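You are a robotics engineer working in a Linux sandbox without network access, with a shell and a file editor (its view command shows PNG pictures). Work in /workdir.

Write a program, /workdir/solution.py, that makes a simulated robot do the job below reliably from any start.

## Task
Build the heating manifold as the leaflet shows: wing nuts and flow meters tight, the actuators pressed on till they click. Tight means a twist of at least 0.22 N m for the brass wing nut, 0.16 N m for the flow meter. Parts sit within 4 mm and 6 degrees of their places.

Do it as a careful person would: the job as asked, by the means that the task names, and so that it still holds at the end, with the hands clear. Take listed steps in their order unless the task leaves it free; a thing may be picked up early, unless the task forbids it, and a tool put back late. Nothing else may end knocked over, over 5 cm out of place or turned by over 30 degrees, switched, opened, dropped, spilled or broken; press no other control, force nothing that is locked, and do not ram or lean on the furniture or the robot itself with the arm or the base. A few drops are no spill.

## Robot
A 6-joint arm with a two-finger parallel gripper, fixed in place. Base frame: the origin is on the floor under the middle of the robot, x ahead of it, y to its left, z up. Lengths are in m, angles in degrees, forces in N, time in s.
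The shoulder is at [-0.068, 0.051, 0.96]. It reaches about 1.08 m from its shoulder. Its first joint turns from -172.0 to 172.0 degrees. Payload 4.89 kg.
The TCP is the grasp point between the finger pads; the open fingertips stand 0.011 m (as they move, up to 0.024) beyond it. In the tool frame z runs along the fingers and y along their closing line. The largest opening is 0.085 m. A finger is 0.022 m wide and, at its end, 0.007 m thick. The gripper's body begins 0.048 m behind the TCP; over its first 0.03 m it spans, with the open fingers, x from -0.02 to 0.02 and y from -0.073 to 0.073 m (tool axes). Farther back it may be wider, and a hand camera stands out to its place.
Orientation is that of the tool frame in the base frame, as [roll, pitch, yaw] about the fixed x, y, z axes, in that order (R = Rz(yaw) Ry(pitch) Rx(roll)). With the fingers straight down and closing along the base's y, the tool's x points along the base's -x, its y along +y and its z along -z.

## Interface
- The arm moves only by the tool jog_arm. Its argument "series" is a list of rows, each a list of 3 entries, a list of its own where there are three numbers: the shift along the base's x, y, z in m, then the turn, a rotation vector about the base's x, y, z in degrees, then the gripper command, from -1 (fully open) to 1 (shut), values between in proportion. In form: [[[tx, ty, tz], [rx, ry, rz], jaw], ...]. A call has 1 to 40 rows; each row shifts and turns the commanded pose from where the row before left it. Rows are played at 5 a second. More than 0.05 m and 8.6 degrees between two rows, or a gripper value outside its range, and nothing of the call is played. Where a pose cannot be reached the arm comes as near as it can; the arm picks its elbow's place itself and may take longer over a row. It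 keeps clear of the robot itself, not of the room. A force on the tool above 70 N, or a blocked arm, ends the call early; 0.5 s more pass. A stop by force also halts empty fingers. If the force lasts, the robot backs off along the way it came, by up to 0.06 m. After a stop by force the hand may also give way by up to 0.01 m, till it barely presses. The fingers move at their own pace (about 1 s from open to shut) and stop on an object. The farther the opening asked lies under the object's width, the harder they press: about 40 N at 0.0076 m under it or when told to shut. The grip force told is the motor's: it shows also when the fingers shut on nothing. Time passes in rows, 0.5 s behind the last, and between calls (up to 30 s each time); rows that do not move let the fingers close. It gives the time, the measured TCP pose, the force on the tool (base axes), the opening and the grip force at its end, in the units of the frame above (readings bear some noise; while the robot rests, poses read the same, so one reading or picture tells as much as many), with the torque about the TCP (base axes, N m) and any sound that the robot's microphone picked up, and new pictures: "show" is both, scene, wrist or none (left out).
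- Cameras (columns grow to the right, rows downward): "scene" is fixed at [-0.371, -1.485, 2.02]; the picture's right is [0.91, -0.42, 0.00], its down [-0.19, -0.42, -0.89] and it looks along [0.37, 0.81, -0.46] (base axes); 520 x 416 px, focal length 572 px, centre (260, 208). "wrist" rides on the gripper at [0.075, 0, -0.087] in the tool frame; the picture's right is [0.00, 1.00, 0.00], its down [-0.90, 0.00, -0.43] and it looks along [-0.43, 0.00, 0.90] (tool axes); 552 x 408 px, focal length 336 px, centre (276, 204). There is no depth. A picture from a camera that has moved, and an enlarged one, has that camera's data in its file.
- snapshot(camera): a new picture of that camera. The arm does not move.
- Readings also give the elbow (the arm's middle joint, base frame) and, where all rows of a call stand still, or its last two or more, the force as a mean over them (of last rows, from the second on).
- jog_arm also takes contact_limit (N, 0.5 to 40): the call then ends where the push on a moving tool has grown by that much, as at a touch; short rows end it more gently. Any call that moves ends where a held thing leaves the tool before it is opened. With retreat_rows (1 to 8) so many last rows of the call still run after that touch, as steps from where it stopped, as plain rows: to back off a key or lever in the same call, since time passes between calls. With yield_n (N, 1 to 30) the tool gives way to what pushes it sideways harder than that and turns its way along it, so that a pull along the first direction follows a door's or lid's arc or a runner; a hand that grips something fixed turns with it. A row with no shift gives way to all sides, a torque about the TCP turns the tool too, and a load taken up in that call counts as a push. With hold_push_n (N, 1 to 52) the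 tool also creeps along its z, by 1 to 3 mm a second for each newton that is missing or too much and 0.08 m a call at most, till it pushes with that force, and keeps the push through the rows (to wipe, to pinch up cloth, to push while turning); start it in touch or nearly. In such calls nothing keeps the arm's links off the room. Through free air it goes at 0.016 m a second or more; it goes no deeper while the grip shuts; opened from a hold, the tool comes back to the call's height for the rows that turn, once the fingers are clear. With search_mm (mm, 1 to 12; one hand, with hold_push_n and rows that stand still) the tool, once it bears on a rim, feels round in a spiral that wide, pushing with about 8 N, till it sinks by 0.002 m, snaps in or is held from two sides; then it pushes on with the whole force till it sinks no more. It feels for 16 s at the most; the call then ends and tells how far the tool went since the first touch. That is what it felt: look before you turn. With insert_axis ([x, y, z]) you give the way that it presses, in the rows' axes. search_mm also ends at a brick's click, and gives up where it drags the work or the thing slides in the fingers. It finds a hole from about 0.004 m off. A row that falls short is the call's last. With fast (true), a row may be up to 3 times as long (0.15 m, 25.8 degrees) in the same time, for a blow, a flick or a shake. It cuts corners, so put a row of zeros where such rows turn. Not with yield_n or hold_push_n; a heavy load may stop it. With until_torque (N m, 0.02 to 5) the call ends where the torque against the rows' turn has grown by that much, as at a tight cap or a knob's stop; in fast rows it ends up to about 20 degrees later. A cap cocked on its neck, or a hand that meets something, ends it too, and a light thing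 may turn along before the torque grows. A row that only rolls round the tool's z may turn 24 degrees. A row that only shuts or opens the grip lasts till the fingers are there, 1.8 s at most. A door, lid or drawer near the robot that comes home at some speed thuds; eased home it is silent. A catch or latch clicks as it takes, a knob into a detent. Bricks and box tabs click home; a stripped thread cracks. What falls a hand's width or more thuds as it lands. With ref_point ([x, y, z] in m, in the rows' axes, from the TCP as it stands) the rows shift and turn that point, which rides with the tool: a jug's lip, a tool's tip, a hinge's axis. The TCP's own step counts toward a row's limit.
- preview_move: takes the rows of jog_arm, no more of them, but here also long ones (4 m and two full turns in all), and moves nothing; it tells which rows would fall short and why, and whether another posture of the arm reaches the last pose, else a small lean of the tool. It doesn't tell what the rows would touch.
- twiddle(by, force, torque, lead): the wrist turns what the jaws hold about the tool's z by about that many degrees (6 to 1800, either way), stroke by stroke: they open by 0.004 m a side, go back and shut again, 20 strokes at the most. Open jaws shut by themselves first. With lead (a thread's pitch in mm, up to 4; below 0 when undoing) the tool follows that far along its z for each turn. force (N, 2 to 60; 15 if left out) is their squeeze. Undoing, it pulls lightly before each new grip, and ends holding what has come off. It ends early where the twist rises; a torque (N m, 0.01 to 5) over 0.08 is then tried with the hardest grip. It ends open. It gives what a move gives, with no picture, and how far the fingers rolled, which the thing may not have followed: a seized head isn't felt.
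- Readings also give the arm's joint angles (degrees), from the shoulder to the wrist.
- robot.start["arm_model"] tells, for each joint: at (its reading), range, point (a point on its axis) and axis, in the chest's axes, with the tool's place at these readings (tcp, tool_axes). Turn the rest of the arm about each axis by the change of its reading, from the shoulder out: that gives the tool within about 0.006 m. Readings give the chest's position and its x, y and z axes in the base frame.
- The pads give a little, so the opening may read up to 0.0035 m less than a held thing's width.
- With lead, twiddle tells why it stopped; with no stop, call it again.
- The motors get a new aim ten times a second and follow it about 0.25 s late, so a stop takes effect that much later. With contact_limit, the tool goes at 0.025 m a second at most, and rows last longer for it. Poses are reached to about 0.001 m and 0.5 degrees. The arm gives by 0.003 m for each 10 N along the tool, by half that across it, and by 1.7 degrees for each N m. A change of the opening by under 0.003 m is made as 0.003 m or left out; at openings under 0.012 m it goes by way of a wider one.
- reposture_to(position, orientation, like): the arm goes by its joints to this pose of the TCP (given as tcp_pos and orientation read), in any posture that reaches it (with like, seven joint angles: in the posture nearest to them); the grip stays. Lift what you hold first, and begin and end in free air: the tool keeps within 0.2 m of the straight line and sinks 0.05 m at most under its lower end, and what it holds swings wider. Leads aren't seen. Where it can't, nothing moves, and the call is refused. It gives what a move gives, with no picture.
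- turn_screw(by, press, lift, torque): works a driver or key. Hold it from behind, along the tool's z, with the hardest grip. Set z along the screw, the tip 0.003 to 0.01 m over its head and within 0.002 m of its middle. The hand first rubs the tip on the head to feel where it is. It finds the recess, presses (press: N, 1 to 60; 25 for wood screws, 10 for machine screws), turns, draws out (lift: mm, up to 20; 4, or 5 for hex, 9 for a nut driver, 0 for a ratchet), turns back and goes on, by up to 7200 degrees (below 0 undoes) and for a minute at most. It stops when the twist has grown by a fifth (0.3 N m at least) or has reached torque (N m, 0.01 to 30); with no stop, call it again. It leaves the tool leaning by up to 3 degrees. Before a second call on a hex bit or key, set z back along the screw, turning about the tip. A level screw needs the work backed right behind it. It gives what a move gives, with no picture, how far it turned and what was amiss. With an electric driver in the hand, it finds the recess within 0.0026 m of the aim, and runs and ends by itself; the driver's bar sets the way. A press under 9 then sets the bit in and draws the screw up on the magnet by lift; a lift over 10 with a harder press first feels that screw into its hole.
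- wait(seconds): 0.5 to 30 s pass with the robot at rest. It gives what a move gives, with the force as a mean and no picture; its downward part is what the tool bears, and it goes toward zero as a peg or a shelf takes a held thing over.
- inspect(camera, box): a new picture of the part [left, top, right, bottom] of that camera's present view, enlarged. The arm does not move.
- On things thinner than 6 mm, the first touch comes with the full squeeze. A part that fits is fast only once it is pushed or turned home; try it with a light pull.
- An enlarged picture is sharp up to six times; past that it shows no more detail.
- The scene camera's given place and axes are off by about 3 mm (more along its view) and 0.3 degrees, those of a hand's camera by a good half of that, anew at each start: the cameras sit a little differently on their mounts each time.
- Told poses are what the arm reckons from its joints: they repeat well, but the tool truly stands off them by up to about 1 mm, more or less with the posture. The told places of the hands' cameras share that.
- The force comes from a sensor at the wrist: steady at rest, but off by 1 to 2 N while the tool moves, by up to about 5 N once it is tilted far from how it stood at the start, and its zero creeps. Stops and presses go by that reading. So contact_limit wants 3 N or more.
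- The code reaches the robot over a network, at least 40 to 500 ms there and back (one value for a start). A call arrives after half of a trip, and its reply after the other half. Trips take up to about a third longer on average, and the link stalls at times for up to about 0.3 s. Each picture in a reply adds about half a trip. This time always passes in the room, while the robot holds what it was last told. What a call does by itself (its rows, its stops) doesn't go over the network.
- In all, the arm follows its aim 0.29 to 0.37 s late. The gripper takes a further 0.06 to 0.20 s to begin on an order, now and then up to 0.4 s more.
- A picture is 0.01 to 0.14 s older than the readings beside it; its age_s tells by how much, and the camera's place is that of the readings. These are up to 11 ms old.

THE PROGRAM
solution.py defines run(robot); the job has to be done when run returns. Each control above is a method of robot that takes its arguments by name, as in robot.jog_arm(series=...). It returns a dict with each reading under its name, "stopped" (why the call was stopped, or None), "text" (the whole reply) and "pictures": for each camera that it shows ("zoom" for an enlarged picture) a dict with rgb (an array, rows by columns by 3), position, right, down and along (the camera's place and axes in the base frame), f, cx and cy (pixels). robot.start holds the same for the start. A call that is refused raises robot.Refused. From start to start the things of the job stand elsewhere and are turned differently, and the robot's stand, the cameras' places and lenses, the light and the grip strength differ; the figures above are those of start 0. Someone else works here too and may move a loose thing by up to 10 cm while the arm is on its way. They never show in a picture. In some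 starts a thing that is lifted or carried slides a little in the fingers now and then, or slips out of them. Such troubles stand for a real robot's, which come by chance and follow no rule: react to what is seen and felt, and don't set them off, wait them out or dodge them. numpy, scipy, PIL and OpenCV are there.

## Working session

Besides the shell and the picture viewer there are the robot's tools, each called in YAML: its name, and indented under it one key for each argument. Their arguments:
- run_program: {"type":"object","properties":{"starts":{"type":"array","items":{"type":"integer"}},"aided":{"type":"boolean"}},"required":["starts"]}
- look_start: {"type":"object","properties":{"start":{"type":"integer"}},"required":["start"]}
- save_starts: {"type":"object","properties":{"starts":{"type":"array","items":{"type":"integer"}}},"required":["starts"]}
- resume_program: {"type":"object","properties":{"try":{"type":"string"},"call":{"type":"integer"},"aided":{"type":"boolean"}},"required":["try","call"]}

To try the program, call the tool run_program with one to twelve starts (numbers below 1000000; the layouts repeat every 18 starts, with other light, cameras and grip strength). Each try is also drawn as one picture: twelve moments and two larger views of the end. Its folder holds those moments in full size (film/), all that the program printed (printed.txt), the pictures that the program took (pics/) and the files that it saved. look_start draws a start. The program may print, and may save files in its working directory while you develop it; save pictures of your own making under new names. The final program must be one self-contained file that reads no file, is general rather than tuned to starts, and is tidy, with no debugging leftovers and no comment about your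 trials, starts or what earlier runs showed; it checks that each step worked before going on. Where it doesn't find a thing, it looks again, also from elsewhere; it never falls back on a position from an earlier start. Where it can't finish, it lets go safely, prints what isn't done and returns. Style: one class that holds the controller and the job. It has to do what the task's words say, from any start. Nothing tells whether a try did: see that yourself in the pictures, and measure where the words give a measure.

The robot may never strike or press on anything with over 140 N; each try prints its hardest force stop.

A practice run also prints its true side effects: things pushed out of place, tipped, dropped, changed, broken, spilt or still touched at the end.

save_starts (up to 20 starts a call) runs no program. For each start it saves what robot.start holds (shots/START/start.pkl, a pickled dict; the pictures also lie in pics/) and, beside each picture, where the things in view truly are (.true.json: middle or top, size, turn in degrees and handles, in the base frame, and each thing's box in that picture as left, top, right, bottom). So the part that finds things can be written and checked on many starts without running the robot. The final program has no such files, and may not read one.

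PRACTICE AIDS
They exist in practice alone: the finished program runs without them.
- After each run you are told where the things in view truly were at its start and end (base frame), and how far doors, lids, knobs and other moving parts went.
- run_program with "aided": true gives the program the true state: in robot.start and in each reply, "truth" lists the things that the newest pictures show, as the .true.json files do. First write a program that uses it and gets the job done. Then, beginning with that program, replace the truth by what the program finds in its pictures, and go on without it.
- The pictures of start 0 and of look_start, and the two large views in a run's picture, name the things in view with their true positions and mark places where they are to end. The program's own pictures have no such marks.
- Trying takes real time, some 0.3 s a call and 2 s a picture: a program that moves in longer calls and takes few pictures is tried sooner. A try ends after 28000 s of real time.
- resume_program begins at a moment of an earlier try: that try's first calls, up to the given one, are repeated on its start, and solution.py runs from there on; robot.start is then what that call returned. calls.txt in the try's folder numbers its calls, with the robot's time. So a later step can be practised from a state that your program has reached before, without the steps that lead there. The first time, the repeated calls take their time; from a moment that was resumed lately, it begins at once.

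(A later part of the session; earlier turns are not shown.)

```bash
cd /workdir && cat src/c_vision.py src/d_search.py
```

```text
# --------------------------------------------------------------------- vision

WOOD_HUE = np.array([1.23, 1, 0.77])


def colour_maps(rgb, bench_colour):
    """How much each pixel looks like each material, judged against the bench top's colour."""
    image = cv2.GaussianBlur(rgb.astype(np.float32), (0, 0), 0.8)
    logs = np.log(image / (bench_colour / bench_colour[1]).astype(np.float32) + 6)
    redness, blueness = logs[..., 0] - logs[..., 1], logs[..., 2] - logs[..., 1]
    light = logs[..., 1] - np.float32(np.log(bench_colour[1] + 6))
    red, blue = ramp(redness, 0.25, 0.85), ramp(blueness - redness, 0.55, 1.15)
    glint = ramp(light, 0.35, 0.7) * ramp(-blueness, -0.12, 0.02)
    brass = np.minimum(ramp(-blueness, 0.15, 0.65) + glint, 1) * (1 - red)
    neutral = ramp(blueness - redness, 0.08, 0.32) * (1 - blue) * (1 - glint)
    shade = ramp(-light, 0.2, 0.55) * (1 - brass) * (1 - red) * (1 - blue)
    pink = ramp(redness + np.minimum(blueness, 0) + 0.25 * ramp(light, 0.1, 0.6), 0.08, 0.4)
    wood = ramp(-blueness, 0.05, 0.3) * (1 - red)
    return {"red": red, "blue": blue, "pink": pink, "brass": brass, "wood": wood, "light": light, "dark": -light,
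            "grey": neutral * ramp(light, 0.95, 0.65),
            "white": neutral * ramp(np.exp(light), 1.2, 2.6),
            "black": np.minimum(neutral * ramp(light, 0.55, 0.15) + shade, 1),
            "glass": np.maximum(ramp(blueness - redness, 0.0, 0.2), pink),
            "no bench": np.max([red, blue, brass, wood, neutral, shade], axis=0)}


def project(view, points):
    x, y, z = view.pose[:3, :3].T @ (np.reshape(points, (-1, 3)) - view.pose[:3, 3]).T
    scale = view.f / np.maximum(z, 1e-3)
    return np.stack([view.centre[0] + x * scale, view.centre[1] + y * scale], -1).reshape(*np.shape(points)[:-1], 2)


def rays_of(view, pixels):
    local = (np.atleast_2d(pixels) - view.centre) / view.f
    return unit(np.c_[local, np.ones(len(local))]) @ view.pose[:3, :3].T


def on_level(view, pixels, height):
    """Where the rays of the pixels meet a horizontal plane."""
    rays, eye = rays_of(view, pixels), view.pose[:3, 3]
    return eye + rays * (height - eye[2]) / np.minimum(rays[:, 2:], -0.05)


def in_picture(view, pixels, border=0):
    return np.all((pixels > border) & (pixels < view.size - border), axis=-1)


def sample(image, pixels):
    at = (pixels - 0.5).astype(np.float32)
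    return cv2.remap(image, at[..., 0], at[..., 1], cv2.INTER_LINEAR, borderMode=cv2.BORDER_REPLICATE)


def outline(view, solids, where, others=(), count=300):
    """Visible points on the colour borders of a shape, with their outward picture normals."""
    eye = view.pose[:3, 3]
    shown = [s for s in solids if s.colour in view.maps and s.colour != "glass"]
    edges = np.vstack([s.edges for s in shown])
    colours = np.concatenate([[s.colour] * len(s.edges) for s in shown])
    facing = np.einsum("eij,ej->ei", edges[:, 2:], apply(inverse(where), eye) - edges[:, 0]) > 0
    rim = facing[:, 0] != facing[:, 1]
    ends, outward = apply(where, edges[rim, :2]), edges[rim, 2:].sum(1) @ where[:3, :3].T
    pixels = np.clip(project(view, ends), -view.size, 2 * view.size)
    marks = np.r_[0, np.cumsum(np.linalg.norm(pixels[:, 1] - pixels[:, 0], axis=1) + 1e-6)]
    steps = np.arange(1.0, marks[-1], max(2.0, marks[-1] / count))
    k = np.searchsorted(marks, steps) - 1
    along = ends[k, 1] - ends[k, 0]
    points = ends[k, 0] + along * ((steps - marks[k]) / np.diff(marks)[k])[:, None]
    across = np.cross(along, points - eye)
    across *= np.sign(np.sum(across * outward[k], axis=1, keepdims=True) + 1e-15)
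    normals, pixels = unit(across @ view.pose[:3, :2]), project(view, points)
    inside = colours[rim][k]
    scene = [(solids, where), *view.hand, *others]
    depth, colour = first_hit(eye, rays_of(view, np.vstack([pixels - normals, pixels + normals])), scene)
    (depth_in, depth_out), (colour_in, outside) = np.split(depth, 2), np.split(colour, 2)
    keep = (colour_in == inside) & (outside != inside) & (outside != "hand") & in_picture(view, pixels, 3)
    keep &= np.minimum(depth_in, depth_out) > np.linalg.norm(points - eye, axis=1) - 6 * MM
    return points[keep], pixels[keep], normals[keep], inside[keep]


def find_edges(view, pixels, normals, colours, reach):
    """How far along its normal each point's material really ends, and how clearly."""
    step = max(0.5, reach / 16)
    gap = int(round(max(1.5, 2 * step) / step))
    half = int(reach / step) + 1
    offsets = np.arange(-half - gap, half + gap + 1) * step
    profile = np.zeros((len(pixels), len(offsets)))
    for colour in set(colours):
        these = colours == colour
        profile[these] = sample(view.maps[colour], pixels[these, None] + normals[these, None] * offsets[:, None])
    drop = profile[:, :-2 * gap] - profile[:, 2 * gap:]
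    offsets = offsets[gap:-gap]
    best = np.argmax(np.minimum(drop, 1) * (1 - 0.5 * (offsets / reach) ** 2), axis=1)
    strength = drop[np.arange(len(best)), best]
    peak = np.maximum(drop - 0.5 * strength[:, None], 0) + 1e-9
    peak *= np.abs(np.arange(len(offsets)) - best[:, None]) <= 2 * gap
    return peak @ offsets / peak.sum(1), ramp(strength, 0.1, 0.4)


def edge_equations(view, solids, where, others, reach):
    """The outline's misfits in pixels, their weights, and their slopes by a twist about the origin."""
    points, pixels, normals, colours = outline(view, solids, where, others)
    if not len(points):
        return np.zeros(0), np.zeros(0), np.zeros((0, 6))
    misfit, weight = find_edges(view, pixels, normals, colours, reach)
    local = apply(inverse(view.pose), points)
    push = np.c_[normals, -np.sum(normals * local[:, :2], axis=1) / local[:, 2]] * view.f / local[:, 2:]
    push = push @ view.pose[:3, :3].T
    return misfit, weight, np.c_[push, np.cross(points, push)]


def twists(where, slides, turns):
    """Columns of one-sigma twists: slides in mm along, and turns in degrees about, vectors at a pose."""
    columns = [np.r_[np.asarray(v) * MM, 0, 0, 0] for v in slides]
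    columns += [np.r_[np.cross(where[:3, 3], np.radians(w)), np.radians(w)] for w in turns]
    return np.array(columns).T


def twisted(where, twist):
    shift = twist[:3] + np.cross(twist[3:], where[:3, 3])
    return pose(where[:3, 3] + shift, Rotation.from_rotvec(twist[3:]).as_matrix() @ where[:3, :3])


def pixels_per_mm(view, where):
    return view.f * MM / np.linalg.norm(where[:3, 3] - view.pose[:3, 3])


def solve(misfit, weight, slopes, so_far, reach):
    """A robust least-squares step in units of the prior's sigmas."""
    step = np.zeros(slopes.shape[1])
    for scale in (reach, reach / 2, reach / 4):
        w = weight / (1 + ((misfit - slopes @ step) / np.maximum(scale, 0.5)) ** 2) ** 2
        w = w / np.maximum(reach / 2, 1.0) ** 2
        step = np.linalg.solve(slopes.T @ (w[:, None] * slopes) + np.eye(len(step)),
                               slopes.T @ (w * misfit) - so_far)
    return step


def fit(views, solids, where, slides, turns, others=(), reaches=(6, 4, 2, 1, 0.5), pivot=(0, 0, 0)):
    """Moves a shape onto its edges, searching so many mm at each round. Gives pose and support."""
    so_far = np.zeros(len(slides) + len(turns))
    for reach in reaches:
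        free = twists(where @ pose(pivot), slides, turns)
        spans = [max(2.5, reach * pixels_per_mm(view, where)) for view in views]
        parts = [edge_equations(view, solids, where, others, span) for view, span in zip(views, spans)]
        misfit, weight, slopes = (np.concatenate(column) for column in zip(*parts))
        if len(misfit) < 12:
            return where, 0.0
        spans = np.repeat(spans, [len(part[0]) for part in parts])
        step = solve(misfit, weight, slopes @ free, so_far, spans)
        so_far += step
        where = twisted(where, free @ step)
    left = np.abs(misfit - slopes @ free @ step)
    return where, float(np.sum(weight * (left < np.maximum(1.0, spans / 2))) / (len(left) + 25))



def silhouette(view, scene, grow=0):
    """The pixels that the (solids, pose) pairs cover."""
    mask = np.zeros(view.size[::-1], np.uint8)
    for solids, where in scene:
        for s in solids:
            points = apply(where, s.corners)
            points = points[apply(inverse(view.pose), points)[:, 2] > 5 * MM]
            if len(points) > 2:
                cv2.fillConvexPoly(mask, cv2.convexHull(project(view, points).clip(-9999, 9999).astype(np.int32)), 1)
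    return cv2.dilate(mask, np.ones((2 * grow + 1,) * 2, np.uint8)) > 0


def inner_edges(s):
    """The ends of a solid's edges, drawn in a little from its outline."""
    half = np.ptp(s.corners, axis=0) / 2
    return s.centre + (s.edges[:, :2] - s.centre) * np.maximum(0.65, 1 - 3.5 * MM / half)


@functools.lru_cache(maxsize=None)
def marks_of(name, rest):
    """Points that show a resting thing's colours and, last, points round it that show the bare bench.

    Each group also tells which of its points are in sight, by the camera's elevation and bearing.
    """
    kind, random = KINDS[name], np.random.default_rng(0)
    groups = []
    for colour in sorted({s.colour for s in kind.solids} & TELLING):
        edges = np.vstack([inner_edges(s) for s in kind.solids if s.colour == colour])
        lengths = np.linalg.norm(edges[:, 1] - edges[:, 0], axis=1)
        picked = edges[random.choice(len(edges), 48, p=lengths / lengths.sum())]
        points = apply(kind.rests[rest], picked[:, 0] + (picked[:, 1] - picked[:, 0]) * random.random((48, 1)))
        groups.append((colour, points, (colour, "")))
    ground = apply(kind.rests[rest], kind.corners)[:, :2]
    hull = ConvexHull(np.vstack([ground + toward(a)[:2] * 7 * MM for a in range(0, 360, 45)]))
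    ring = hull.points[np.r_[hull.vertices, hull.vertices[0]]]
    run = np.r_[0, np.cumsum(np.linalg.norm(np.diff(ring, axis=0), axis=1))]
    steps = np.linspace(0, run[-1], 48, endpoint=False)
    groups.append(("no bench", np.c_[np.interp(steps, run, ring[:, 0]), np.interp(steps, run, ring[:, 1]), 0 * steps], ("",)))
    eyes = [(toward(bearing) * np.cos(up) + Z * np.sin(up)) * 0.6
            for up in np.radians((35, 55, 75)) for bearing in range(0, 360, 20)]
    scene = [(kind.solids, kind.rests[rest])]
    return [(colour, points, np.reshape([np.isin(first_hit(eye, unit(points - eye), scene)[1], shows)
                                         for eye in eyes], (3, 18, -1))) for colour, points, shows in groups]


def colour_match(views, name, rest, places, level):
    """How well the pictures' colours agree with the thing at each (x, y, yaw) row of places."""
    groups = marks_of(name, rest)
    cos, sin = np.cos(places[:, 2:]), np.sin(places[:, 2:])
    x, y, z = np.vstack([points for _, points, _ in groups]).T
    world = np.stack([places[:, :1] + cos * x - sin * y, places[:, 1:2] + sin * x + cos * y, level + z + 0 * cos], -1)
    shown, visible, facing = np.zeros((3, len(groups), len(places)))
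    for view in views:
        east, north = (view.pose[:2, 3] - places[:, :2]).T
        up = np.digitize(np.degrees(np.arctan2(view.pose[2, 3] - level, np.hypot(east, north))), (45, 65))
        bearing = np.round(np.degrees(np.arctan2(north, east) - places[:, 2]) / 20).astype(int) % 18
        for k, pixels in enumerate(np.split(project(view, world), len(groups), axis=1)):
            colour, _, in_sight = groups[k]
            free = sample(view.free, pixels) * in_sight[up, bearing]
            shown[k] += (free * sample(view.maps[colour], pixels)).sum(1)
            visible[k] += free.sum(1)
            facing[k] += in_sight.mean(2)[up, bearing] / len(views)
    share, weight = shown / (visible + 12), np.minimum(facing[:-1], 0.6) + 1e-6
    return (share[:-1] * weight).sum(0) / weight.sum(0) - 0.6 * share[-1]


def rough_poses(views, name, rest, pixels, level):
    """Tries the thing in many ways on a patch of its key colour in the first view, and narrows down on the best."""
    kind, random = KINDS[name], np.random.default_rng(0)
    period = np.radians(kind.symmetry if kind.rests[rest][2, 2] > 0.9 else 360)
    marks = next(points for colour, points, _ in marks_of(name, rest) if colour == kind.key)
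    marks, yaws = marks[random.integers(len(marks), size=1200)], random.uniform(0, period, 1200)
    spots = on_level(views[0], pixels[random.integers(len(pixels), size=1200)], level + marks[:, 2:])
    places = np.c_[(spots - Rotation.from_rotvec(yaws[:, None] * Z).apply(marks))[:, :2], yaws]
    size = np.abs(kind.corners).max()
    spread = np.array([0.06 * size + 4 * MM] * 2 + [(0.06 + 6 * MM / size) * (period > 0)])
    for rivals in (14, 10, 7, 5, 4, 3):
        scores = colour_match(views, name, rest, places, level)
        if scores.max() < (0.1 if rivals > 10 else 0.2):
            return []
        best = []
        while len(best) < rivals and scores.max() > -1:
            best.append((scores.max(), places[np.argmax(scores)]))
            apart = places - best[-1][1]
            scores[(np.cos(apart[:, 2]) > 0.94) & (np.hypot(*apart.T[:2]) < max(0.15 * size, 15 * MM))] = -1
        places = np.array([place for _, place in best])
        places = np.vstack([places, np.repeat(places, 50, axis=0) + random.normal(size=(50 * len(best), 3)) * spread])
        spread = spread * 0.65
    return [(score, pose((x, y, level), spin(Z, np.degrees(yaw))) @ kind.rests[rest])
            for score, (x, y, yaw) in best if score > 0.8 * best[0][0]]


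def middle_of(name, where):
    corners = KINDS[name].corners
    return apply(where, (corners.min(0) + corners.max(0)) / 2)


def best_views(views, spot):
    """The views that have a spot in or near their picture, those with the most central one first."""
    offsets = [np.abs((project(view, spot) - view.centre) / view.size + (0, 0.1)).max() for view in views]
    return [views[k] for k in np.argsort(offsets) if offsets[k] < 0.7]


def shows(view, name, where):
    """Whether a thing at that pose would be well within the picture, and mostly clear of the fingers."""
    pixels = project(view, apply(where, inner_points(name)))
    columns, rows = pixels[in_picture(view, pixels, 8)].astype(int).T
    return np.sum(~silhouette(view, view.hand, 3)[rows, columns]) > 0.8 * len(pixels)


def fit_resting(views, name, where, others, reaches=(6, 4, 2, 1, 0.5)):
    """Fits a thing that keeps its height and tilt, in those views that have it in sight."""
    corners = apply(where, KINDS[name].corners)
    views = [view for view in views if in_picture(view, project(view, corners)).any()]
    if not views:
        return where, 0.0
    others = [(solids, at) for solids, at in others if np.linalg.norm(at[:2, 3] - where[:2, 3]) < 0.35]
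    starts, axis = [where], where[:3, 2]
    if name == "nut" and abs(axis[2]) < 0.3:
        starts = [pose(where[:3, 3], np.c_[np.cross(Z, axis), Z, axis] @ spin(Z, roll)) for roll in (0, -NUT_ROLL, NUT_ROLL)]
    fits = [fit(views, KINDS[name].solids, start, (10 * X, 10 * Y), (15 * Z,), others, reaches) for start in starts]
    return max(fits, key=lambda found: found[1] + 0.03 * (found is fits[0]))


def identify(views, names, patch, pixels, known, level):
    """The (score, name, pose) that best explains a patch in the first view. Unusual ways of resting are tried last."""
    best = (0,)
    for rest in range(3):
        for name in (name for name in names if rest < len(KINDS[name].rests)):
            for match, where in rough_poses(views, name, rest, pixels, level):
                where, support = fit_resting(views, name, where, known)
                if silhouette(views[0], [(KINDS[name].solids, where)], 1)[patch].any():
                    score = np.sqrt(support * match) * (0.9 if rest else 1)
                    best = max(best, (score, name, where), key=lambda option: option[0])
        if best[0] > CERTAIN or best[0] < 0.1:
            break
    return best


def overlap(a, b):
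    """Whether two (name, pose) pairs would take up the same room."""
    return any(np.any(np.all(apply(inverse(q) @ p, inner_points(m)) @ s.planes[:, :3].T + s.planes[:, 3] < 0, axis=1))
               for (m, p), (n, q) in ((a, b), (b, a)) for s in KINDS[n].solids)


@functools.lru_cache(maxsize=None)
def inner_points(name):
    ends = np.vstack([(inner_edges(s) + s.centre) / 2 for s in KINDS[name].solids])
    return np.vstack([ends[:, 0], ends.mean(1), *(s.centre for s in KINDS[name].solids)])


def search(views, wanted, known, within, level=BENCH):
    """Explains patches of colour that no known thing accounts for, until the wanted names are surely found.

    within tells which places to consider. Gives (score, name, pose) triples, best first.
    """
    def mask_out(scene):
        for view in views:
            view.free[silhouette(view, scene, 2)] = 0

    names, found = sorted(set(wanted)), []
    key = KINDS[names[0]].key
    for view in views:
        view.free = np.pad(~silhouette(view, view.hand, 2)[1:-1, 1:-1], 1).astype(np.float32)
    mask_out(known)
    for view in views:
        strong = cv2.medianBlur(view.maps[key] * view.free, 3) > 0.4
        tried = np.zeros_like(strong)
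        while sorted(name for score, name, _ in found if score > CERTAIN) != sorted(wanted):
            tried |= silhouette(view, [(KINDS[n].solids, where) for score, n, where in found if score > SURE], 3)
            count, labels, stats, _ = cv2.connectedComponentsWithStats((strong & ~tried).astype(np.uint8))
            largest = 1 + np.argmax(stats[1:, cv2.CC_STAT_AREA]) if count > 1 else 0
            if not largest or stats[largest, cv2.CC_STAT_AREA] < (25 if key in ("brass", "red") else 90):
                break
            patch = labels == largest
            pixels = cv2.findContours(patch.astype(np.uint8), cv2.RETR_EXTERNAL, cv2.CHAIN_APPROX_NONE)[0][0][:, 0] + 0.5
            spot = on_level(view, pixels.mean(0), level)[0]
            near = [view, *(v for v in best_views(views, spot) if v is not view)][:4]
            best = identify(near, names, patch, pixels, known, level) if within(spot) else (0,)
            rivals = [other for other in found if best[0] > LIKELY and overlap(best[1:], other[1:])]
            if best[0] > LIKELY and within(best[2][:3, 3]) and all(other[0] < best[0] for other in rivals):
                found = [best, *(other for other in found if not any(other is rival for rival in rivals))]
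                if best[0] > CERTAIN:
                    known = [*known, (KINDS[best[1]].solids, best[2])]
                    mask_out(known[-1:])
                if best[0] > SURE:
                    continue
            tried |= patch
    return sorted(found, key=lambda option: -option[0])


CERTAIN, SURE, LIKELY = 0.65, 0.5, 0.25
TELLING = {"red", "blue", "pink", "glass", "brass", "white", "black", "wood", "grey"}
```

```bash
cd /workdir && cat src/e_arm.py src/f_grips.py
```

```text
# ------------------------------------------------------------ arm and clearance

SHOULDER = np.array([0.06, 0, 0.96])
UPPER_ARM, FOREARM, OFFSET, WRIST, HAND = 0.425, 0.392, 0.134, 0.1, 0.242
RANGES = np.array([(-168, 168), (-90, 108), (9, 158), (-60, 268), (15, 165), (-172, 172)])
MOUNT = pose((0.075, 0, -0.087), Rotation.from_euler("xz", (-25.47, 90), degrees=True).as_matrix())
CELL, CELLS = 2 * MM, 1400


def joints_of(tool, leeway=0):
    """The six joint angles of a tool pose, elbow up; None where they exceed their ranges by more than the leeway."""
    x, z = tool[:3, 0], tool[:3, 2]
    wrist = tool[:3, 3] - HAND * z - SHOULDER
    if np.hypot(*wrist[:2]) < 0.25:
        return None
    pan = np.arctan2(wrist[1], wrist[0]) - np.arcsin(OFFSET / np.hypot(*wrist[:2]))
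    out, side = np.array([np.cos(pan), np.sin(pan), 0]), np.array([-np.sin(pan), np.cos(pan), 0])
    link = (z @ out * Z - z[2] * out) / max(np.hypot(z @ out, z[2]), 1e-9)
    ahead, up = (wrist - WRIST * link) @ out, wrist[2] - WRIST * link[2]
    bend = (ahead ** 2 + up ** 2 - UPPER_ARM ** 2 - FOREARM ** 2) / (2 * UPPER_ARM * FOREARM)
    elbow = np.arccos(np.clip(bend, -1, 1))
    lift = np.arctan2(ahead, up) - np.arctan2(FOREARM * np.sin(elbow), UPPER_ARM + FOREARM * bend)
    joints = np.degrees([pan, lift, elbow, lift + elbow + np.arctan2(link[2], link @ out),
                         np.arccos(np.clip(side @ z, -1, 1)), np.arctan2(link @ tool[:3, 1], -link @ x)])
    return joints if np.all((joints > RANGES[:, 0] - leeway) & (joints < RANGES[:, 1] + leeway)) else None


def arm_at(joints):
    """The tool pose at these joint angles, and points on the underside of the forearm and wrist."""
    pan, lift, elbow, pitch, swing, roll = np.radians(joints)
    out, side = np.array([np.cos(pan), np.sin(pan), 0]), np.array([-np.sin(pan), np.cos(pan), 0])
    middle = SHOULDER + UPPER_ARM * (np.sin(lift) * out + np.cos(lift) * Z)
    end = middle + FOREARM * (np.sin(lift + elbow) * out + np.cos(lift + elbow) * Z)
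    slope = pitch - lift - elbow
    link = np.cos(slope) * out + np.sin(slope) * Z
    ahead = np.sin(slope) * out - np.cos(slope) * Z
    z, across = np.cos(swing) * side + np.sin(swing) * ahead, np.sin(swing) * side - np.cos(swing) * ahead
    x, y = np.cos(roll) * -link + np.sin(roll) * across, np.sin(roll) * link + np.cos(roll) * across
    wrist = end + OFFSET * side + WRIST * link
    spine = np.array([middle * 0.4 + end * 0.6, middle * 0.2 + end * 0.8, end - 0.02 * side, end + 0.05 * side,
                      end + OFFSET * side, end + OFFSET * side - 0.03 * link, wrist - 0.05 * link, wrist, wrist - 0.03 * z])
    return pose(wrist + HAND * z, np.c_[x, y, z]), (spine[:, None] + BOWL).reshape(-1, 3)


BOWL = 0.055 * np.array([toward(a) * np.cos(down) - Z * np.sin(down) for down in (0, 0.6, 1.2) for a in range(0, 360, 45)])


def skin(solids, spacing):
    """Points spread over the faces of the solids."""
    points = []
    for s in solids:
        for corners in s.corners[ConvexHull(s.corners).simplices]:
            n = int(np.linalg.norm(corners - np.roll(corners, 1, axis=0), axis=1).max() / spacing) + 1
            shares = np.array([(i, j, n - i - j) for i in range(n + 1) for j in range(n + 1 - i)]) / n
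            points.append(shares @ corners)
    points = np.vstack([s.corners for s in solids] + points)
    corners = sum(len(s.corners) for s in solids)
    keep = np.unique(np.round(points / spacing), axis=0, return_index=True)[1]
    return points[np.union1d(keep, np.arange(corners))]


@functools.lru_cache(maxsize=None)
def hand_points(opening_mm):
    """Points on the fingers, and points on the rest of the hand."""
    solids = hand_shape(opening_mm)
    return skin(solids[:4], 4 * MM), skin(solids[4:], 9 * MM)


@functools.lru_cache(maxsize=None)
def thing_points(name):
    return skin(KINDS[name].solids, (9 if "bar" in name else 5) * MM)


def cells_of(points):
    return np.clip(points[:, :2] / CELL + CELLS / 2, 0, CELLS - 1).astype(int)


def relief(scene):
    """Maps of the scene's height over the bench, keyed by the margin in mm that they add round things."""
    heights = np.zeros((CELLS, CELLS), np.float32)
    for solids, where in scene:
        for s in solids:
            cells = cells_of(apply(where, s.corners))
            rows, columns = np.mgrid[tuple(slice(low, high + 1) for low, high in zip(cells.min(0), cells.max(0)))]
            ground = np.stack([(rows + 0.5 - CELLS / 2) * CELL, (columns + 0.5 - CELLS / 2) * CELL], -1)
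            normals = s.planes[:, :3] @ where[:3, :3].T
            room = normals @ where[:3, 3] - s.planes[:, 3] - ground @ normals[:, :2].T
            room += 0.4 * CELL * np.hypot(*normals.T[:2])
            upward = normals[:, 2] > -1e-6
            bounds = room / np.where(upward, np.maximum(normals[:, 2], 1e-6), normals[:, 2])
            top, bottom = bounds[..., upward].min(-1), bounds[..., ~upward].max(-1)
            heights[rows, columns] = np.maximum(heights[rows, columns], np.where(top >= bottom, top - BENCH, 0))
    maps = {}
    for margin in (2, 4, 8, 16):
        grown = cv2.dilate(heights, cv2.getStructuringElement(cv2.MORPH_ELLIPSE, (margin + 1,) * 2))
        maps[margin] = np.where(grown > 0, grown + max(1, margin / 2) * MM, 0.7 * MM)
    return maps


def above(heights, points, by=0.0):
    return bool(np.all(points[:, 2] - BENCH - by > heights[tuple(cells_of(points).T)]))


def is_clear(maps, tool, opening, margin=2, leeway=0):
    """Whether the arm reaches a pose with the fingers so many mm, and all else a little more, from everything."""
    joints = joints_of(tool, leeway)
    if joints is None:
        return False
    fingers, body = hand_points(round(opening / MM))
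    return (above(maps[margin], apply(tool, fingers)) and above(maps[max(margin, 4)], apply(tool, body), 4 * MM)
            and above(maps[16], arm_at(joints)[1]))


def between(a, b, share):
    return pose(a[:3, 3] + (b[:3, 3] - a[:3, 3]) * share, spin(turn_between(a, b), share) @ a[:3, :3])


def line(a, b, stride=0.045, turn=8.0):
    """Even steps from pose a, which is left out, to pose b."""
    count = int(max(np.linalg.norm(b[:3, 3] - a[:3, 3]) / stride, np.linalg.norm(turn_between(a, b)) / turn)) + 1
    return [between(a, b, k / count) for k in range(1, count + 1)]


def swing(a, b, stride=0.045, turn=8.0):
    """Steps from the joint angles a, which are left out, to the joint angles b."""
    tools = [arm_at(joints)[0] for joints in np.linspace(a, b, 9)]
    count = int(8 * max(max(np.linalg.norm(q[:3, 3] - p[:3, 3]) / stride, np.linalg.norm(turn_between(p, q)) / turn)
                        for p, q in zip(tools, tools[1:]))) + 1
    return [arm_at(joints)[0] for joints in np.linspace(a, b, count + 1)[1:]]


def route(maps, start, goal, opening, load=np.zeros((0, 3))):
    """Legs, as joint angles, that take the hand and the points of its load over everything. None if there are none."""
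    def free(legs, margin):
        return all(is_clear(maps, tool, opening, margin, 10) and above(maps[margin], apply(tool, load))
                   for a, b in legs for tool in swing(a, b, 0.012, 4.0))

    def lifted(tool, height):
        rise = max(0.0, BENCH + height - apply(tool, outer)[:, 2].min())
        for inward in np.arange(0, 0.3, 0.01):
            joints = joints_of(shifted(tool, Z * rise - unit(flat(tool[:3, 3] - SHOULDER)) * inward))
            if joints is not None:
                return joints
        return joints_of(tool, 10)

    outer = np.vstack([*hand_points(round(opening / MM)), load])
    first, last = joints_of(start, 10), joints_of(goal)
    if first is None or last is None:
        return None
    if np.abs(first - last).max() < 12 and free([(first, last)], 4):
        return [(first, last)]
    for margin in (8, 2):
        for height in (0.07, 0.11, 0.16, 0.22, 0.3):
            stops = [first, lifted(start, height), lifted(goal, height), last]
            legs = list(zip(stops, stops[1:]))
            if free(legs[1:2], 16) and free(legs[::2], margin):
                return [(a, b) for a, b in legs if np.abs(a - b).max() > 0.01]
    return None


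def looking_at(spot, bearing, elevation, distance):
    """The tool pose from which the wrist camera looks at a spot, facing that bearing."""
    along = spin(toward(bearing + 90), elevation) @ toward(bearing)
    right = toward(bearing + 90)
    return pose(spot - along * distance, np.c_[right, np.cross(along, right), along]) @ inverse(MOUNT)


# ---------------------------------------------------------------------- grips

def hold(point, across, width, depths, cost=0.0):
    """A way to pinch a thing: where, along which of its axes (None: any across z), how wide and how deep."""
    return SimpleNamespace(point=np.array(point) * MM, across=across, width=width * MM, depths=np.array(depths) * MM, cost=cost)


AWKWARD = 9.0
BAR_HOLDS = [hold((-12, 0, 18), Y, 36, (12,))]
HOLDS = {
    "flow bar": BAR_HOLDS,
    "return bar": BAR_HOLDS,
    "clamp": [hold((0, y, 15), spin(Y, roll) @ X, 19.4 + abs(roll) / 9, (8, 4.5), abs(y) / 30 + AWKWARD * (roll != 0))
              for y in (0, -30, 30, -56, 56) for roll in (0, -20, 20)],
    "nut": [hold((0, 0, 17), X, 38.3, (11, 6.5, 5)), hold((0, 0, 11.2), Z, 22, (6, 4), AWKWARD),
            *(hold(spin(Z, roll) @ (0, -4.8, 16), spin(Z, roll) @ X, 37, (2.5,), 2.0) for roll in (-NUT_ROLL, NUT_ROLL))],
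    "meter": [hold((0, 0, 16), None, 25.4, (9, 5.5)), hold((0, 0, 40), None, 15, (6, 4), AWKWARD),
              hold((0, 0, 32), Z, 64, (4, 1.5), AWKWARD)],
    "ring": [hold((0, 0, 7.5), None, 28.8, (5.5, 3.5)), hold((0, 0, 7.5), Z, 15, (9,), 1.0)],
    "actuator": [hold((0, 0, 33), None, 42.9, (12, 7)), hold((0, 0, 28), Z, 56, (10, 6), 3.0)],
}
WIDE_OPEN, SLACK = 85 * MM, 11 * MM
NARROWNESS = {8: 0.0, 4: 0.3, 2: 1.2}


def closing_lines(where, how):
    """The directions, near enough to level, along which the fingers may close."""
    axis = where[:3, 2]
    if how.across is not None:
        lines = [where[:3, :3] @ how.across]
    elif abs(axis[2]) > 0.7:
        lines = [unit(np.cross(toward(a), axis)) for a in range(0, 180, 15)]
    else:
        lines = [spin(axis, roll) @ unit(np.cross(axis, Z)) for roll in (0, -10, 10, -20, 20, -30, 30)]
    return [k * line for line in lines if abs(line[2]) < 0.52 for k in SIDES]


def grips_of(name, where):
    """Grips that keep the fingertips off the bench, cheapest first. inside: the thing's pose in the hand."""
    grips = []
    for how in HOLDS[name]:
        point = apply(where, how.point)
        for y, lean in itertools.product(closing_lines(where, how), np.arange(-60, 61, 7.5)):
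            z = spin(y, lean) @ unit(y * y[2] - Z)
            axes = np.c_[np.cross(y, z), y, z]
            tilt, (x_up, y_up, z_up) = angle(z, -Z), axes[2]
            for depth, aside in itertools.product(how.depths, (0, 3 * MM, 6 * MM) if lean else (0,)):
                lowest = point[2] + z_up * depth - abs(x_up) * (11 * MM - aside) - abs(y_up) * (how.width / 2 + 12.5 * MM)
                if tilt < MOST_LEAN and lowest > BENCH + 1 * MM:
                    tool = pose(point + axes @ (np.sign(x_up) * aside, 0, depth - tip_reach(how.width)), axes)
                    cost = how.cost + (tilt / 45) ** 2 + 3 * abs(y_up) + aside / (12 * MM) + 1 - depth / how.depths[0]
                    grips.append(SimpleNamespace(tool=tool, inside=inverse(tool) @ where, width=how.width, pinch=how.point, cost=cost))
    return sorted(grips, key=lambda grip: grip.cost)


def backed(tool, distance):
    """The pose so far out of a grip: as near to straight up as the flat pads allow."""
    return shifted(tool, unit(Z - tool[2, 1] * tool[:3, 1]) * distance)


def narrowness(maps, tool, width):
    """The cost of the little room that the open fingers have at a pose; infinite if they have none."""
    if joints_of(tool) is None or joints_of(backed(tool, 60 * MM)) is None:
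        return np.inf
    if not is_clear(maps, tool, width + SLACK) or not is_clear(maps, backed(tool, 30 * MM), width + SLACK):
        return np.inf
    return next(cost for margin, cost in NARROWNESS.items() if is_clear(maps, tool, width + SLACK, margin))


def best_move(maps, name, where, goals, most_lean=MOST_LEAN, most_cost=np.inf, enough=0.0):
    """The cheapest grip that takes a thing and leaves it at one of the goals, which all stand alike; or None.

    At the goal the hand should lean little and the camera should look down.
    """
    best = SimpleNamespace(cost=most_cost, grip=None, goal=None)
    for grip in grips_of(name, where) if goals else ():
        if grip.cost >= best.cost or (best.grip and best.cost < enough):
            break
        end = goals[0] @ inverse(grip.inside)
        lean = angle(end[:3, 2], -Z)
        cost = grip.cost + (lean / 45) ** 2 + 3 * max(0, 0.7 - end[2, :3] @ unit(MOUNT[:3, 3]))
        if lean > most_lean or cost >= best.cost:
            continue
        fingers, body = (apply(end, points)[:, 2].min() - BENCH for points in hand_points(round(grip.width / MM)))
        cost += narrowness(maps, grip.tool, grip.width) if fingers > 1 * MM and body > 8 * MM else np.inf
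        for goal in goals:
            if cost >= best.cost:
                break
            total = cost + narrowness(maps, goal @ inverse(grip.inside), grip.width)
            if total < best.cost:
                best = SimpleNamespace(cost=total, grip=grip, goal=goal, rest=goal)
    return best if best.grip else None


def tipping(name, where, degrees):
    """The change that tips an upright thing over the rim of its foot, back toward how it lies at a pose."""
    side = unit(flat(where[2, :3]) + 1e-9 * Y)
    rim = -side * KINDS[name].corners[:, 1].max()
    return pose(rim, spin(np.cross(side, Z), degrees)) @ pose(-rim)


def from_above(position, roll):
    """The tool pose that points straight down, with the arm's last joint at that angle."""
    reach = position - SHOULDER
    pan = heading(reach) - np.degrees(np.arcsin(OFFSET / np.hypot(*reach[:2])))
    return pose(position, spin(Z, pan + 180 - roll) @ np.diag([1, -1, -1]))


def roll_window(maps, position, opening):
    """The first and the last angle of the longest clear turn of a hand that points straight down."""
    rolls = range(-160, 161, 10)
    runs = itertools.groupby(rolls, lambda roll: is_clear(maps, from_above(position, roll), opening))
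    longest = max((list(run) for clear, run in runs if clear), key=len, default=[0])
    return longest[0], longest[-1]


def turned(where, step):
    """The pose at every so many degrees about the vertical through its origin."""
    return [pose(where[:3, 3], spin(Z, a) @ where[:3, :3]) for a in np.arange(0, 360, step)]


def free_spots(maps, area, count=8):
    """Places within an area of the bench, well in reach, that are farthest from everything."""
    step = 4
    room = cv2.distanceTransform((maps[2][::step, ::step] < 1 * MM).astype(np.uint8), cv2.DIST_L2, 5) * step * CELL
    places = (np.indices(room.shape).reshape(2, -1).T * step + 0.5 - CELLS / 2) * CELL
    inside = -(places @ area[:, :2].T + area[:, 2]).max(1)
    worth = np.minimum(np.minimum(room.ravel(), 0.11), inside + 0.05)
    worth -= 0.5 * np.maximum(np.abs(np.linalg.norm(places - SHOULDER[:2], axis=1) - 0.68) - 0.1, 0)
    worth[(inside < 0) | (room.ravel() < 0.03)] = -1
    spots = []
    while len(spots) < count and worth.max() > 0:
        spots.append(np.r_[places[np.argmax(worth)], BENCH])
        worth[np.linalg.norm(places - spots[-1][:2], axis=1) < 0.05] = -1
    return spots
```

```bash
cd /workdir && sed -n 1,340p src/g_job.py
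```

```text
# ------------------------------------------------------------------------ job

class Trouble(Exception):
    """A step did not go as meant."""


class ManifoldBuilder:
    """Drives the robot, keeps track of the things on the bench and builds the manifold."""

    def __init__(self, robot):
        self.robot, self.reading = robot, robot.start
        self.opening, self.mount = WIDE_OPEN, MOUNT
        self.bench_colour = self.area = self.ahead = self.frame = None
        self.things = []
        self.held = self.grip = self.inside = self.sighted = self.downward = None
        self.clicked = False

    # moving

    @property
    def tool(self):
        turn = Rotation.from_euler("xyz", self.reading["orientation"], degrees=True)
        return pose(self.reading["tcp_pos"], turn.as_matrix())

    @property
    def roll(self):
        return self.reading["joint angles"][-1]

    @property
    def force(self):
        return np.array(self.reading["contact_force"])

    def play(self, tools, openings=None, **options):
        """Moves through the poses, one a row. Tells whether the robot stopped early."""
        jaws = [float(np.clip(1 - 2 * opening / WIDE_OPEN, -1, 1)) for opening in openings or [self.opening] * len(tools)]
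        rows = [[(b[:3, 3] - a[:3, 3]).tolist(), turn_between(a, b).tolist(), jaw]
                for a, b, jaw in zip([self.tool, *tools], tools, jaws)]
        for first in range(0, len(rows), 40):
            self.reading = self.robot.jog_arm(series=rows[first:first + 40], **options)
            self.clicked |= "snap" in str(self.reading.get("heard"))
            if self.reading["stopped"]:
                return True
        return False

    def pause(self, rows=1, **options):
        return self.play([self.tool] * rows, **options)

    def set_fingers(self, opening):
        self.opening = opening
        self.pause()

    def nudge(self, shift, **options):
        return self.play([shifted(self.tool, shift)], **options)

    def glide(self, goal, **options):
        return self.play(line(self.tool, goal, 0.03), **options)

    def settle_at(self, goal):
        """Closes in on a nearby pose, gently and by the readings."""
        for _ in range(2):
            if (np.linalg.norm(goal[:3, 3] - self.tool[:3, 3]) < 0.6 * MM
                    and np.linalg.norm(turn_between(self.tool, goal)) < 0.45):
                break
            if self.glide(goal, contact_limit=6):
                break

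    def back_off(self, distance=50 * MM):
        """Draws the hand up, as far as the arm reaches."""
        goals = [backed(self.tool, share * distance) for share in (1, 0.8, 0.6, 0.4, 0.2)]
        self.glide(next((goal for goal in goals if joints_of(goal, 3) is not None), self.tool))

    def scene(self, *but):
        return [(KINDS[thing.name].solids, thing.pose) for thing in self.things
                if not any(thing is other for other in (self.held, *but))]

    def travel(self, goal, opening=None):
        """Goes to a pose over the top of everything; an empty hand takes the given opening on the way."""
        if self.held:
            load, span = apply(self.inside, thing_points(self.held.name)), self.grip.width
        else:
            load, span = np.zeros((0, 3)), self.opening if opening is None else opening
        maps = relief(self.scene())
        legs = route(maps, self.tool, goal, span, load)
        if legs is None and self.tool[2, 3] < BENCH + 0.2:
            self.back_off()
            legs = route(maps, self.tool, goal, span, load)
        if legs is None:
            raise Trouble("there is no clear way")
        self.opening = self.opening if self.held else span
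        if self.play([tool for a, b in legs for tool in (*swing(a, b), arm_at(b)[0])]):
            raise Trouble(f"the arm {self.reading['stopped']}")

    # looking

    def view_of(self, picture):
        """A wrist picture with its colour maps, and with the camera's pose as calibrated."""
        axes = np.c_[picture["right"], picture["down"], picture["along"]]
        tool = pose(self.reading["tcp_pos"], Rotation.from_matrix(axes).as_matrix() @ MOUNT[:3, :3].T)
        rgb = np.asarray(picture["rgb"])
        bench_colour = np.median(rgb[..., 1]) * WOOD_HUE if self.bench_colour is None else self.bench_colour
        hand = [(hand_shape(round(self.reading["opening"] / MM))[:8], tool)]
        return SimpleNamespace(
            tool=tool, pose=tool @ self.mount, f=picture["f"], centre=np.array([picture["cx"], picture["cy"]]),
            size=np.array(rgb.shape[1::-1]), rgb=rgb, maps=colour_maps(rgb, bench_colour), hand=hand)

    def look(self):
        self.pause(1, show="wrist")
        return self.view_of(self.reading["pictures"]["wrist"])

    def look_at(self, spot, bearing, elevation, distance):
        """Takes a picture of a spot from as near to the asked viewpoint as the arm can get."""
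        maps = relief(self.scene())
        outward = (heading(spot - SHOULDER) - bearing + 180) % 360 - 180
        for share, lower, farther in sorted(itertools.product((0, 0.5, 1), (0, 1, 2, 3), (0, 1, 2)), key=sum):
            tool = looking_at(spot, bearing + share * outward, elevation - 8 * lower, distance + 0.05 * farther)
            if is_clear(maps, tool, WIDE_OPEN, 16):
                self.travel(tool, WIDE_OPEN)
                return self.look()
        raise Trouble("there is no viewpoint")

    def add(self, name, where):
        """seat: which of its kind's places it is in. done: fastened there. turned: degrees screwed in."""
        self.things.append(SimpleNamespace(name=name, pose=where, seat=None, done=False, turned=0.0))

    def forget(self, thing):
        self.things = [other for other in self.things if other is not thing]

    def all_of(self, name):
        return [thing for thing in self.things if thing.name == name]

    def missing(self, names):
        return [name for name in names for _ in range(KINDS[name].count - len(self.all_of(name)))]

    def on_bench(self, spot):
        if self.frame is None:
            return np.hypot(*spot[:2]) < 1.3
        offset = spot - self.frame.pose[:3, 3]
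        return abs(offset @ toward(self.ahead - 90)) < 0.7 and -0.36 < offset @ toward(self.ahead) < 0.5

    def discover(self, views, names, least):
        """Adds those of the named things that are still unknown and show clearly. Gives the places of doubtful ones."""
        def within(spot):
            return self.on_bench(spot) and (names[0] not in STEPS or np.linalg.norm(flat(spot - SHOULDER)) < 1.15)

        doubtful = []
        for score, name, where in search(views, self.missing(names), self.scene(), within) if self.missing(names) else ():
            self.note("found", name, score, middle_of(name, where)[:2] / MM)
            if score > least and self.missing([name]):
                self.add(name, where)
            elif self.missing([name]):
                doubtful.append(middle_of(name, where))
        return doubtful

    def find_frame(self):
        camera = self.robot.start["pictures"]["scene"]
        place, along = np.array(camera["position"]), np.array(camera["along"])
        first = heading(place + along * (BENCH - place[2]) / along[2] - SHOULDER)
        for turn in (0, 25, -25, 50, -50, 80, -80, 110, -110):
            if abs(first + turn) < 150:
                view = self.look_at(flat(SHOULDER) + toward(first + turn) * 0.76 + Z * BENCH, first + turn, 62, 0.58)
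                self.discover([view], ["frame"], 0.45)
            if self.things:
                self.frame = self.things[0]
                across = self.frame.pose[:3, 1]
                self.ahead = heading(across * np.sign(across @ (self.frame.pose[:3, 3] - SHOULDER)))
                around = [self.spot(x, y) for x in np.linspace(-0.45, 0.45, 40) for y in np.linspace(-0.3, 0.1, 20)]
                pixels = project(view, np.array(around))
                columns, rows = pixels[in_picture(view, pixels)].astype(int).T
                colours = view.rgb[rows, columns][~silhouette(view, [*view.hand, *self.scene()], 4)[rows, columns]]
                warmth = colours[:, 0] / (colours[:, 2] + 1.0)
                self.bench_colour = np.median(colours[warmth > 0.85 * np.median(warmth)], axis=0)
                return
        raise Trouble("the frame is nowhere to be seen")

    def spot(self, right, ahead):
        """A place on the bench, from the frame's middle as the robot faces it."""
        return self.frame.pose[:3, 3] + toward(self.ahead - 90) * right + toward(self.ahead) * ahead

    def sweep(self, shift=0.0, turn=0.0):
        """Pictures of the whole working area, in a near and a far row."""
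        rights = np.linspace(-0.42, 0.42, 5) + shift
        places = [(right, -0.1) for right in rights] + [(right, 0.18) for right in rights[::-1]]
        return [self.look_at(self.spot(*place), self.ahead + turn, 66, 0.53) for place in places]

    def calibrate(self, views):
        """Finds where the camera truly sits on the hand, from views of the frame from several sides."""
        so_far = np.zeros(10)
        for reach in (5, 3, 2, 1, 0.7, 0.5):
            frame_free = twists(self.frame.pose, (10 * X, 10 * Y, 0.5 * Z), (5 * Z,))
            mount_free = twists(self.mount, 2 * np.eye(3), 0.2 * np.eye(3))
            parts = []
            for view in views:
                span = max(2.5, reach * pixels_per_mm(view, self.frame.pose))
                misfit, weight, slopes = edge_equations(view, KINDS["frame"].solids, self.frame.pose, self.scene(self.frame), span)
                axes = view.tool[:3, :3].T
                parts.append((misfit, weight, np.c_[slopes @ frame_free, -slopes @ twists(view.pose, 2 * axes, 0.2 * axes)],
                              np.full(len(misfit), span)))
            misfit, weight, slopes, spans = (np.concatenate(column) for column in zip(*parts))
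            step = solve(misfit, weight, slopes, so_far, spans)
            so_far += step
            self.frame.pose, self.mount = twisted(self.frame.pose, frame_free @ step[:4]), twisted(self.mount, mount_free @ step[4:])
            for view in views:
                view.pose = view.tool @ self.mount

    def survey(self):
        self.find_frame()
        views = self.sweep()
        self.frame.pose = fit_resting(views, "frame", self.frame.pose, [])[0]
        for name in ("return bar", "flow bar", "leaflet"):
            self.discover(views, [name], 0.3)
        self.calibrate(views + [self.look_at(self.spot(0, 0), self.ahead + turn, elevation, 0.36)
                                for turn, elevation in ((90, 64), (0, 48), (0, 82), (-90, 64))])
        self.take_stock(views)
        self.review()
        self.area = ConvexHull([thing.pose[:2, 3] for thing in self.things if thing.name != "carton"]).equations

    def close_views(self, place):
        return [self.look_at(flat(place) + Z * BENCH, self.ahead + turn, 68, 0.4) for turn in (-30, 30)]

    def take_stock(self, views, least=0.55):
        """Checks the loose things against the views and searches those for missing ones; doubtful finds get a closer look."""
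        for thing in self.things:
            near = [view for view in best_views(views, middle_of(thing.name, thing.pose)) if shows(view, thing.name, thing.pose)]
            if thing.name in STEPS and thing.seat is None and near:
                thing.pose, support = fit_resting(near[:3], thing.name, thing.pose, self.scene(thing))
                self.note("stock", thing.name, support, end=" | ")
                if support < 0.33:
                    self.forget(thing)
        for name in BARS[::-1]:
            self.discover(views, [name], 0.4)
        bars = [bar for name in BARS for bar in self.all_of(name) if bar.seat is None]
        if len(bars) == 2 and self.missing(["timber"]):
            self.add("timber", pose(flat(bars[0].pose[:3, 3] + bars[1].pose[:3, 3]) / 2 + Z * BENCH, bars[0].pose[:3, :3]))
        for name in ("carton", "holder"):
            self.discover(views, [name], 0.4)
        for names in (["actuator"], ["ring"], ["meter", "nut"], ["clamp"]):
            for place in self.discover(views, names, least)[:4]:
                if self.missing(names):
                    self.discover(self.close_views(place), names, least - 0.05)

    def review(self, place=None):
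        """Looks round a place, then over the whole bench from several sides, until no part is missing."""
        if place is not None:
            self.take_stock(self.close_views(place))
        for shift, turn, least in ((0.05, 0, 0.55), (-0.05, 40, 0.5), (0, -40, 0.42)):
            if self.missing(STEPS):
                self.take_stock(self.sweep(shift, turn), least)

    def assembly(self):
        return [thing for thing in self.things if thing is self.frame or thing.seat is not None]

    def move_assembly(self, change):
        for thing in self.assembly():
            thing.pose = change @ thing.pose

    def fit_assembly(self, view, parts, spot, reaches=(4, 2, 1, 0.5)):
        """Moves the manifold to where the view shows these parts of it, above all near a spot. Gives the support."""
        origin = pose(spot)
        solids = [s for part in parts for s in carried(KINDS[part.name].solids, inverse(origin) @ part.pose)]
        others = self.scene(*parts) + ([(KINDS[self.held.name].solids, view.tool @ self.inside)] if self.held else [])
        where, support = fit([view], solids, origin, (3 * X, 3 * Y, Z), (Z,), others, reaches)
        sight, shift = unit(spot - view.pose[:3, 3]), flat(where[:3, 3] - spot)
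        self.note("base", support, shift / MM, turn_between(origin, where)[2], view=view, solids=[(solids, where)])
        if support > 0.2:
            self.move_assembly(pose(spot + shift - flat(sight) * (sight @ shift), where[:3, :3]) @ inverse(origin))
        return support

    def find_manifold(self):
        """Looks at the manifold from above, and searches for it if it has been moved."""
        view = self.look_at(self.spot(0, 0), self.ahead, 75, 0.45)
        if self.fit_assembly(view, self.assembly(), self.spot(0, 0), (8, 6, 4, 2, 1, 0.5)) > 0.4:
            return
        for _, _, where in search([view], ["frame"], self.scene(*self.assembly()), self.on_bench)[:3]:
            self.move_assembly(where @ inverse(self.frame.pose))
            if self.fit_assembly(view, self.assembly(), self.spot(0, 0), (8, 6, 4, 2, 1, 0.5)) > 0.4:
                return

    # planning

    def seat_of(self, name, index):
        return self.all_of(STEPS[name].base)[0].pose @ pose(STEPS[name].places[index])

    def manifold(self):
        """The solids of the whole manifold as it is going to stand."""
        bases = {name: self.frame.pose @ pose(STEPS[name].places[0]) for name in BARS} | {"frame": self.frame.pose}
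        return [(KINDS[name].solids, bases[step.base] @ pose(place)) for name, step in STEPS.items() for place in step.places]

    def stopovers(self, thing, rest):
        """Resting poses at free places on the bench, those with the top toward the robot first."""
        maps = relief(self.scene(thing) + self.manifold())
        poses = [pose(spot, spin(Z, heading(spot - SHOULDER) - 90 + turn)) @ rest
                 for turn, spot in itertools.product((30, -30, 0, 60, -60, 90, -90, 135, -135, 180), free_spots(maps, self.area, 5))]
        return [where for where in poses if above(maps[8], apply(shifted(where, Z * 2 * MM), thing_points(thing.name)))]

    def move_aside(self, thing, place):
        """A move that takes a thing well away from a place; or None."""
        rest = max(KINDS[thing.name].rests, key=lambda rest: -abs(rest[2, 2] - thing.pose[2, 2]))
        stops = [stop for stop in self.stopovers(thing, rest) if np.linalg.norm(stop[:3, 3] - place) > 0.17]
        return best_move(relief(self.scene(thing)), thing.name, thing.pose, stops)

    def loose(self):
        return [thing for thing in self.things if thing.name in STOPOVERS and thing.seat is None]

    def shut_in(self):
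        """The loose parts that the manifold would cover, or leave no room to take."""
        maps = relief(self.scene(*self.loose()) + self.manifold())
        return [thing for thing in self.loose() if np.linalg.norm((thing.pose - self.frame.pose)[:3, 3]) < 0.35
                and all(narrowness(maps, grip.tool, grip.width) > 1 for grip in grips_of(thing.name, thing.pose) if grip.cost < 3)]

    def plan(self, name, index):
        """The next move toward filling a seat: the thing, its move, and whether that ends in the seat.

        Where no grip suits both ends, the thing first goes to a stopover from which one does.
        Where it can't be taken at all, a neighbour is moved out of the way.
        """
        step = STEPS[name]
        seats = turned(shifted(self.seat_of(name, index), Z * step.rest), 15 if name == "nut" else KINDS[name].symmetry or 15)
        loose = [SimpleNamespace(thing=thing, maps=relief(self.scene(thing)), stages=[(seats, step.lean, AWKWARD)])
                 for thing in self.all_of(name) if thing.seat is None]
        for rest, tipped in [(None, 0), *STOPOVERS.get(name, ())]:
            for one in loose if rest is not None else ():
                useful = (stop @ tipping(name, one.thing.pose, tipped) for stop in self.stopovers(one.thing, KINDS[name].rests[rest])
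                          if any(best_move(one.maps, name, stop, *stage, enough=np.inf) for stage in one.stages))
                one.stages.append([list(itertools.islice(useful, 25))])
            moves = [(best_move(one.maps, name, one.thing.pose, *one.stages[-1]), one.thing) for one in loose]
            if any(move for move, _ in moves):
                move, thing = min((pair for pair in moves if pair[0]), key=lambda pair: pair[0].cost)
                move.rest = move.goal @ inverse(tipping(name, thing.pose, tipped))
                return thing, move, rest is None
        pairs = [(np.linalg.norm(middle_of(other.name, other.pose) - middle_of(name, one.thing.pose)), one.thing, other)
                 for one in loose for other in self.loose() if other is not one.thing]
        for distance, thing, other in sorted(pairs, key=lambda pair: pair[0]):
            move = distance < 0.12 and self.move_aside(other, thing.pose[:3, 3])
            if move:
                return other, move, False
        raise Trouble(f"no {name} can be taken")

    # handling
```

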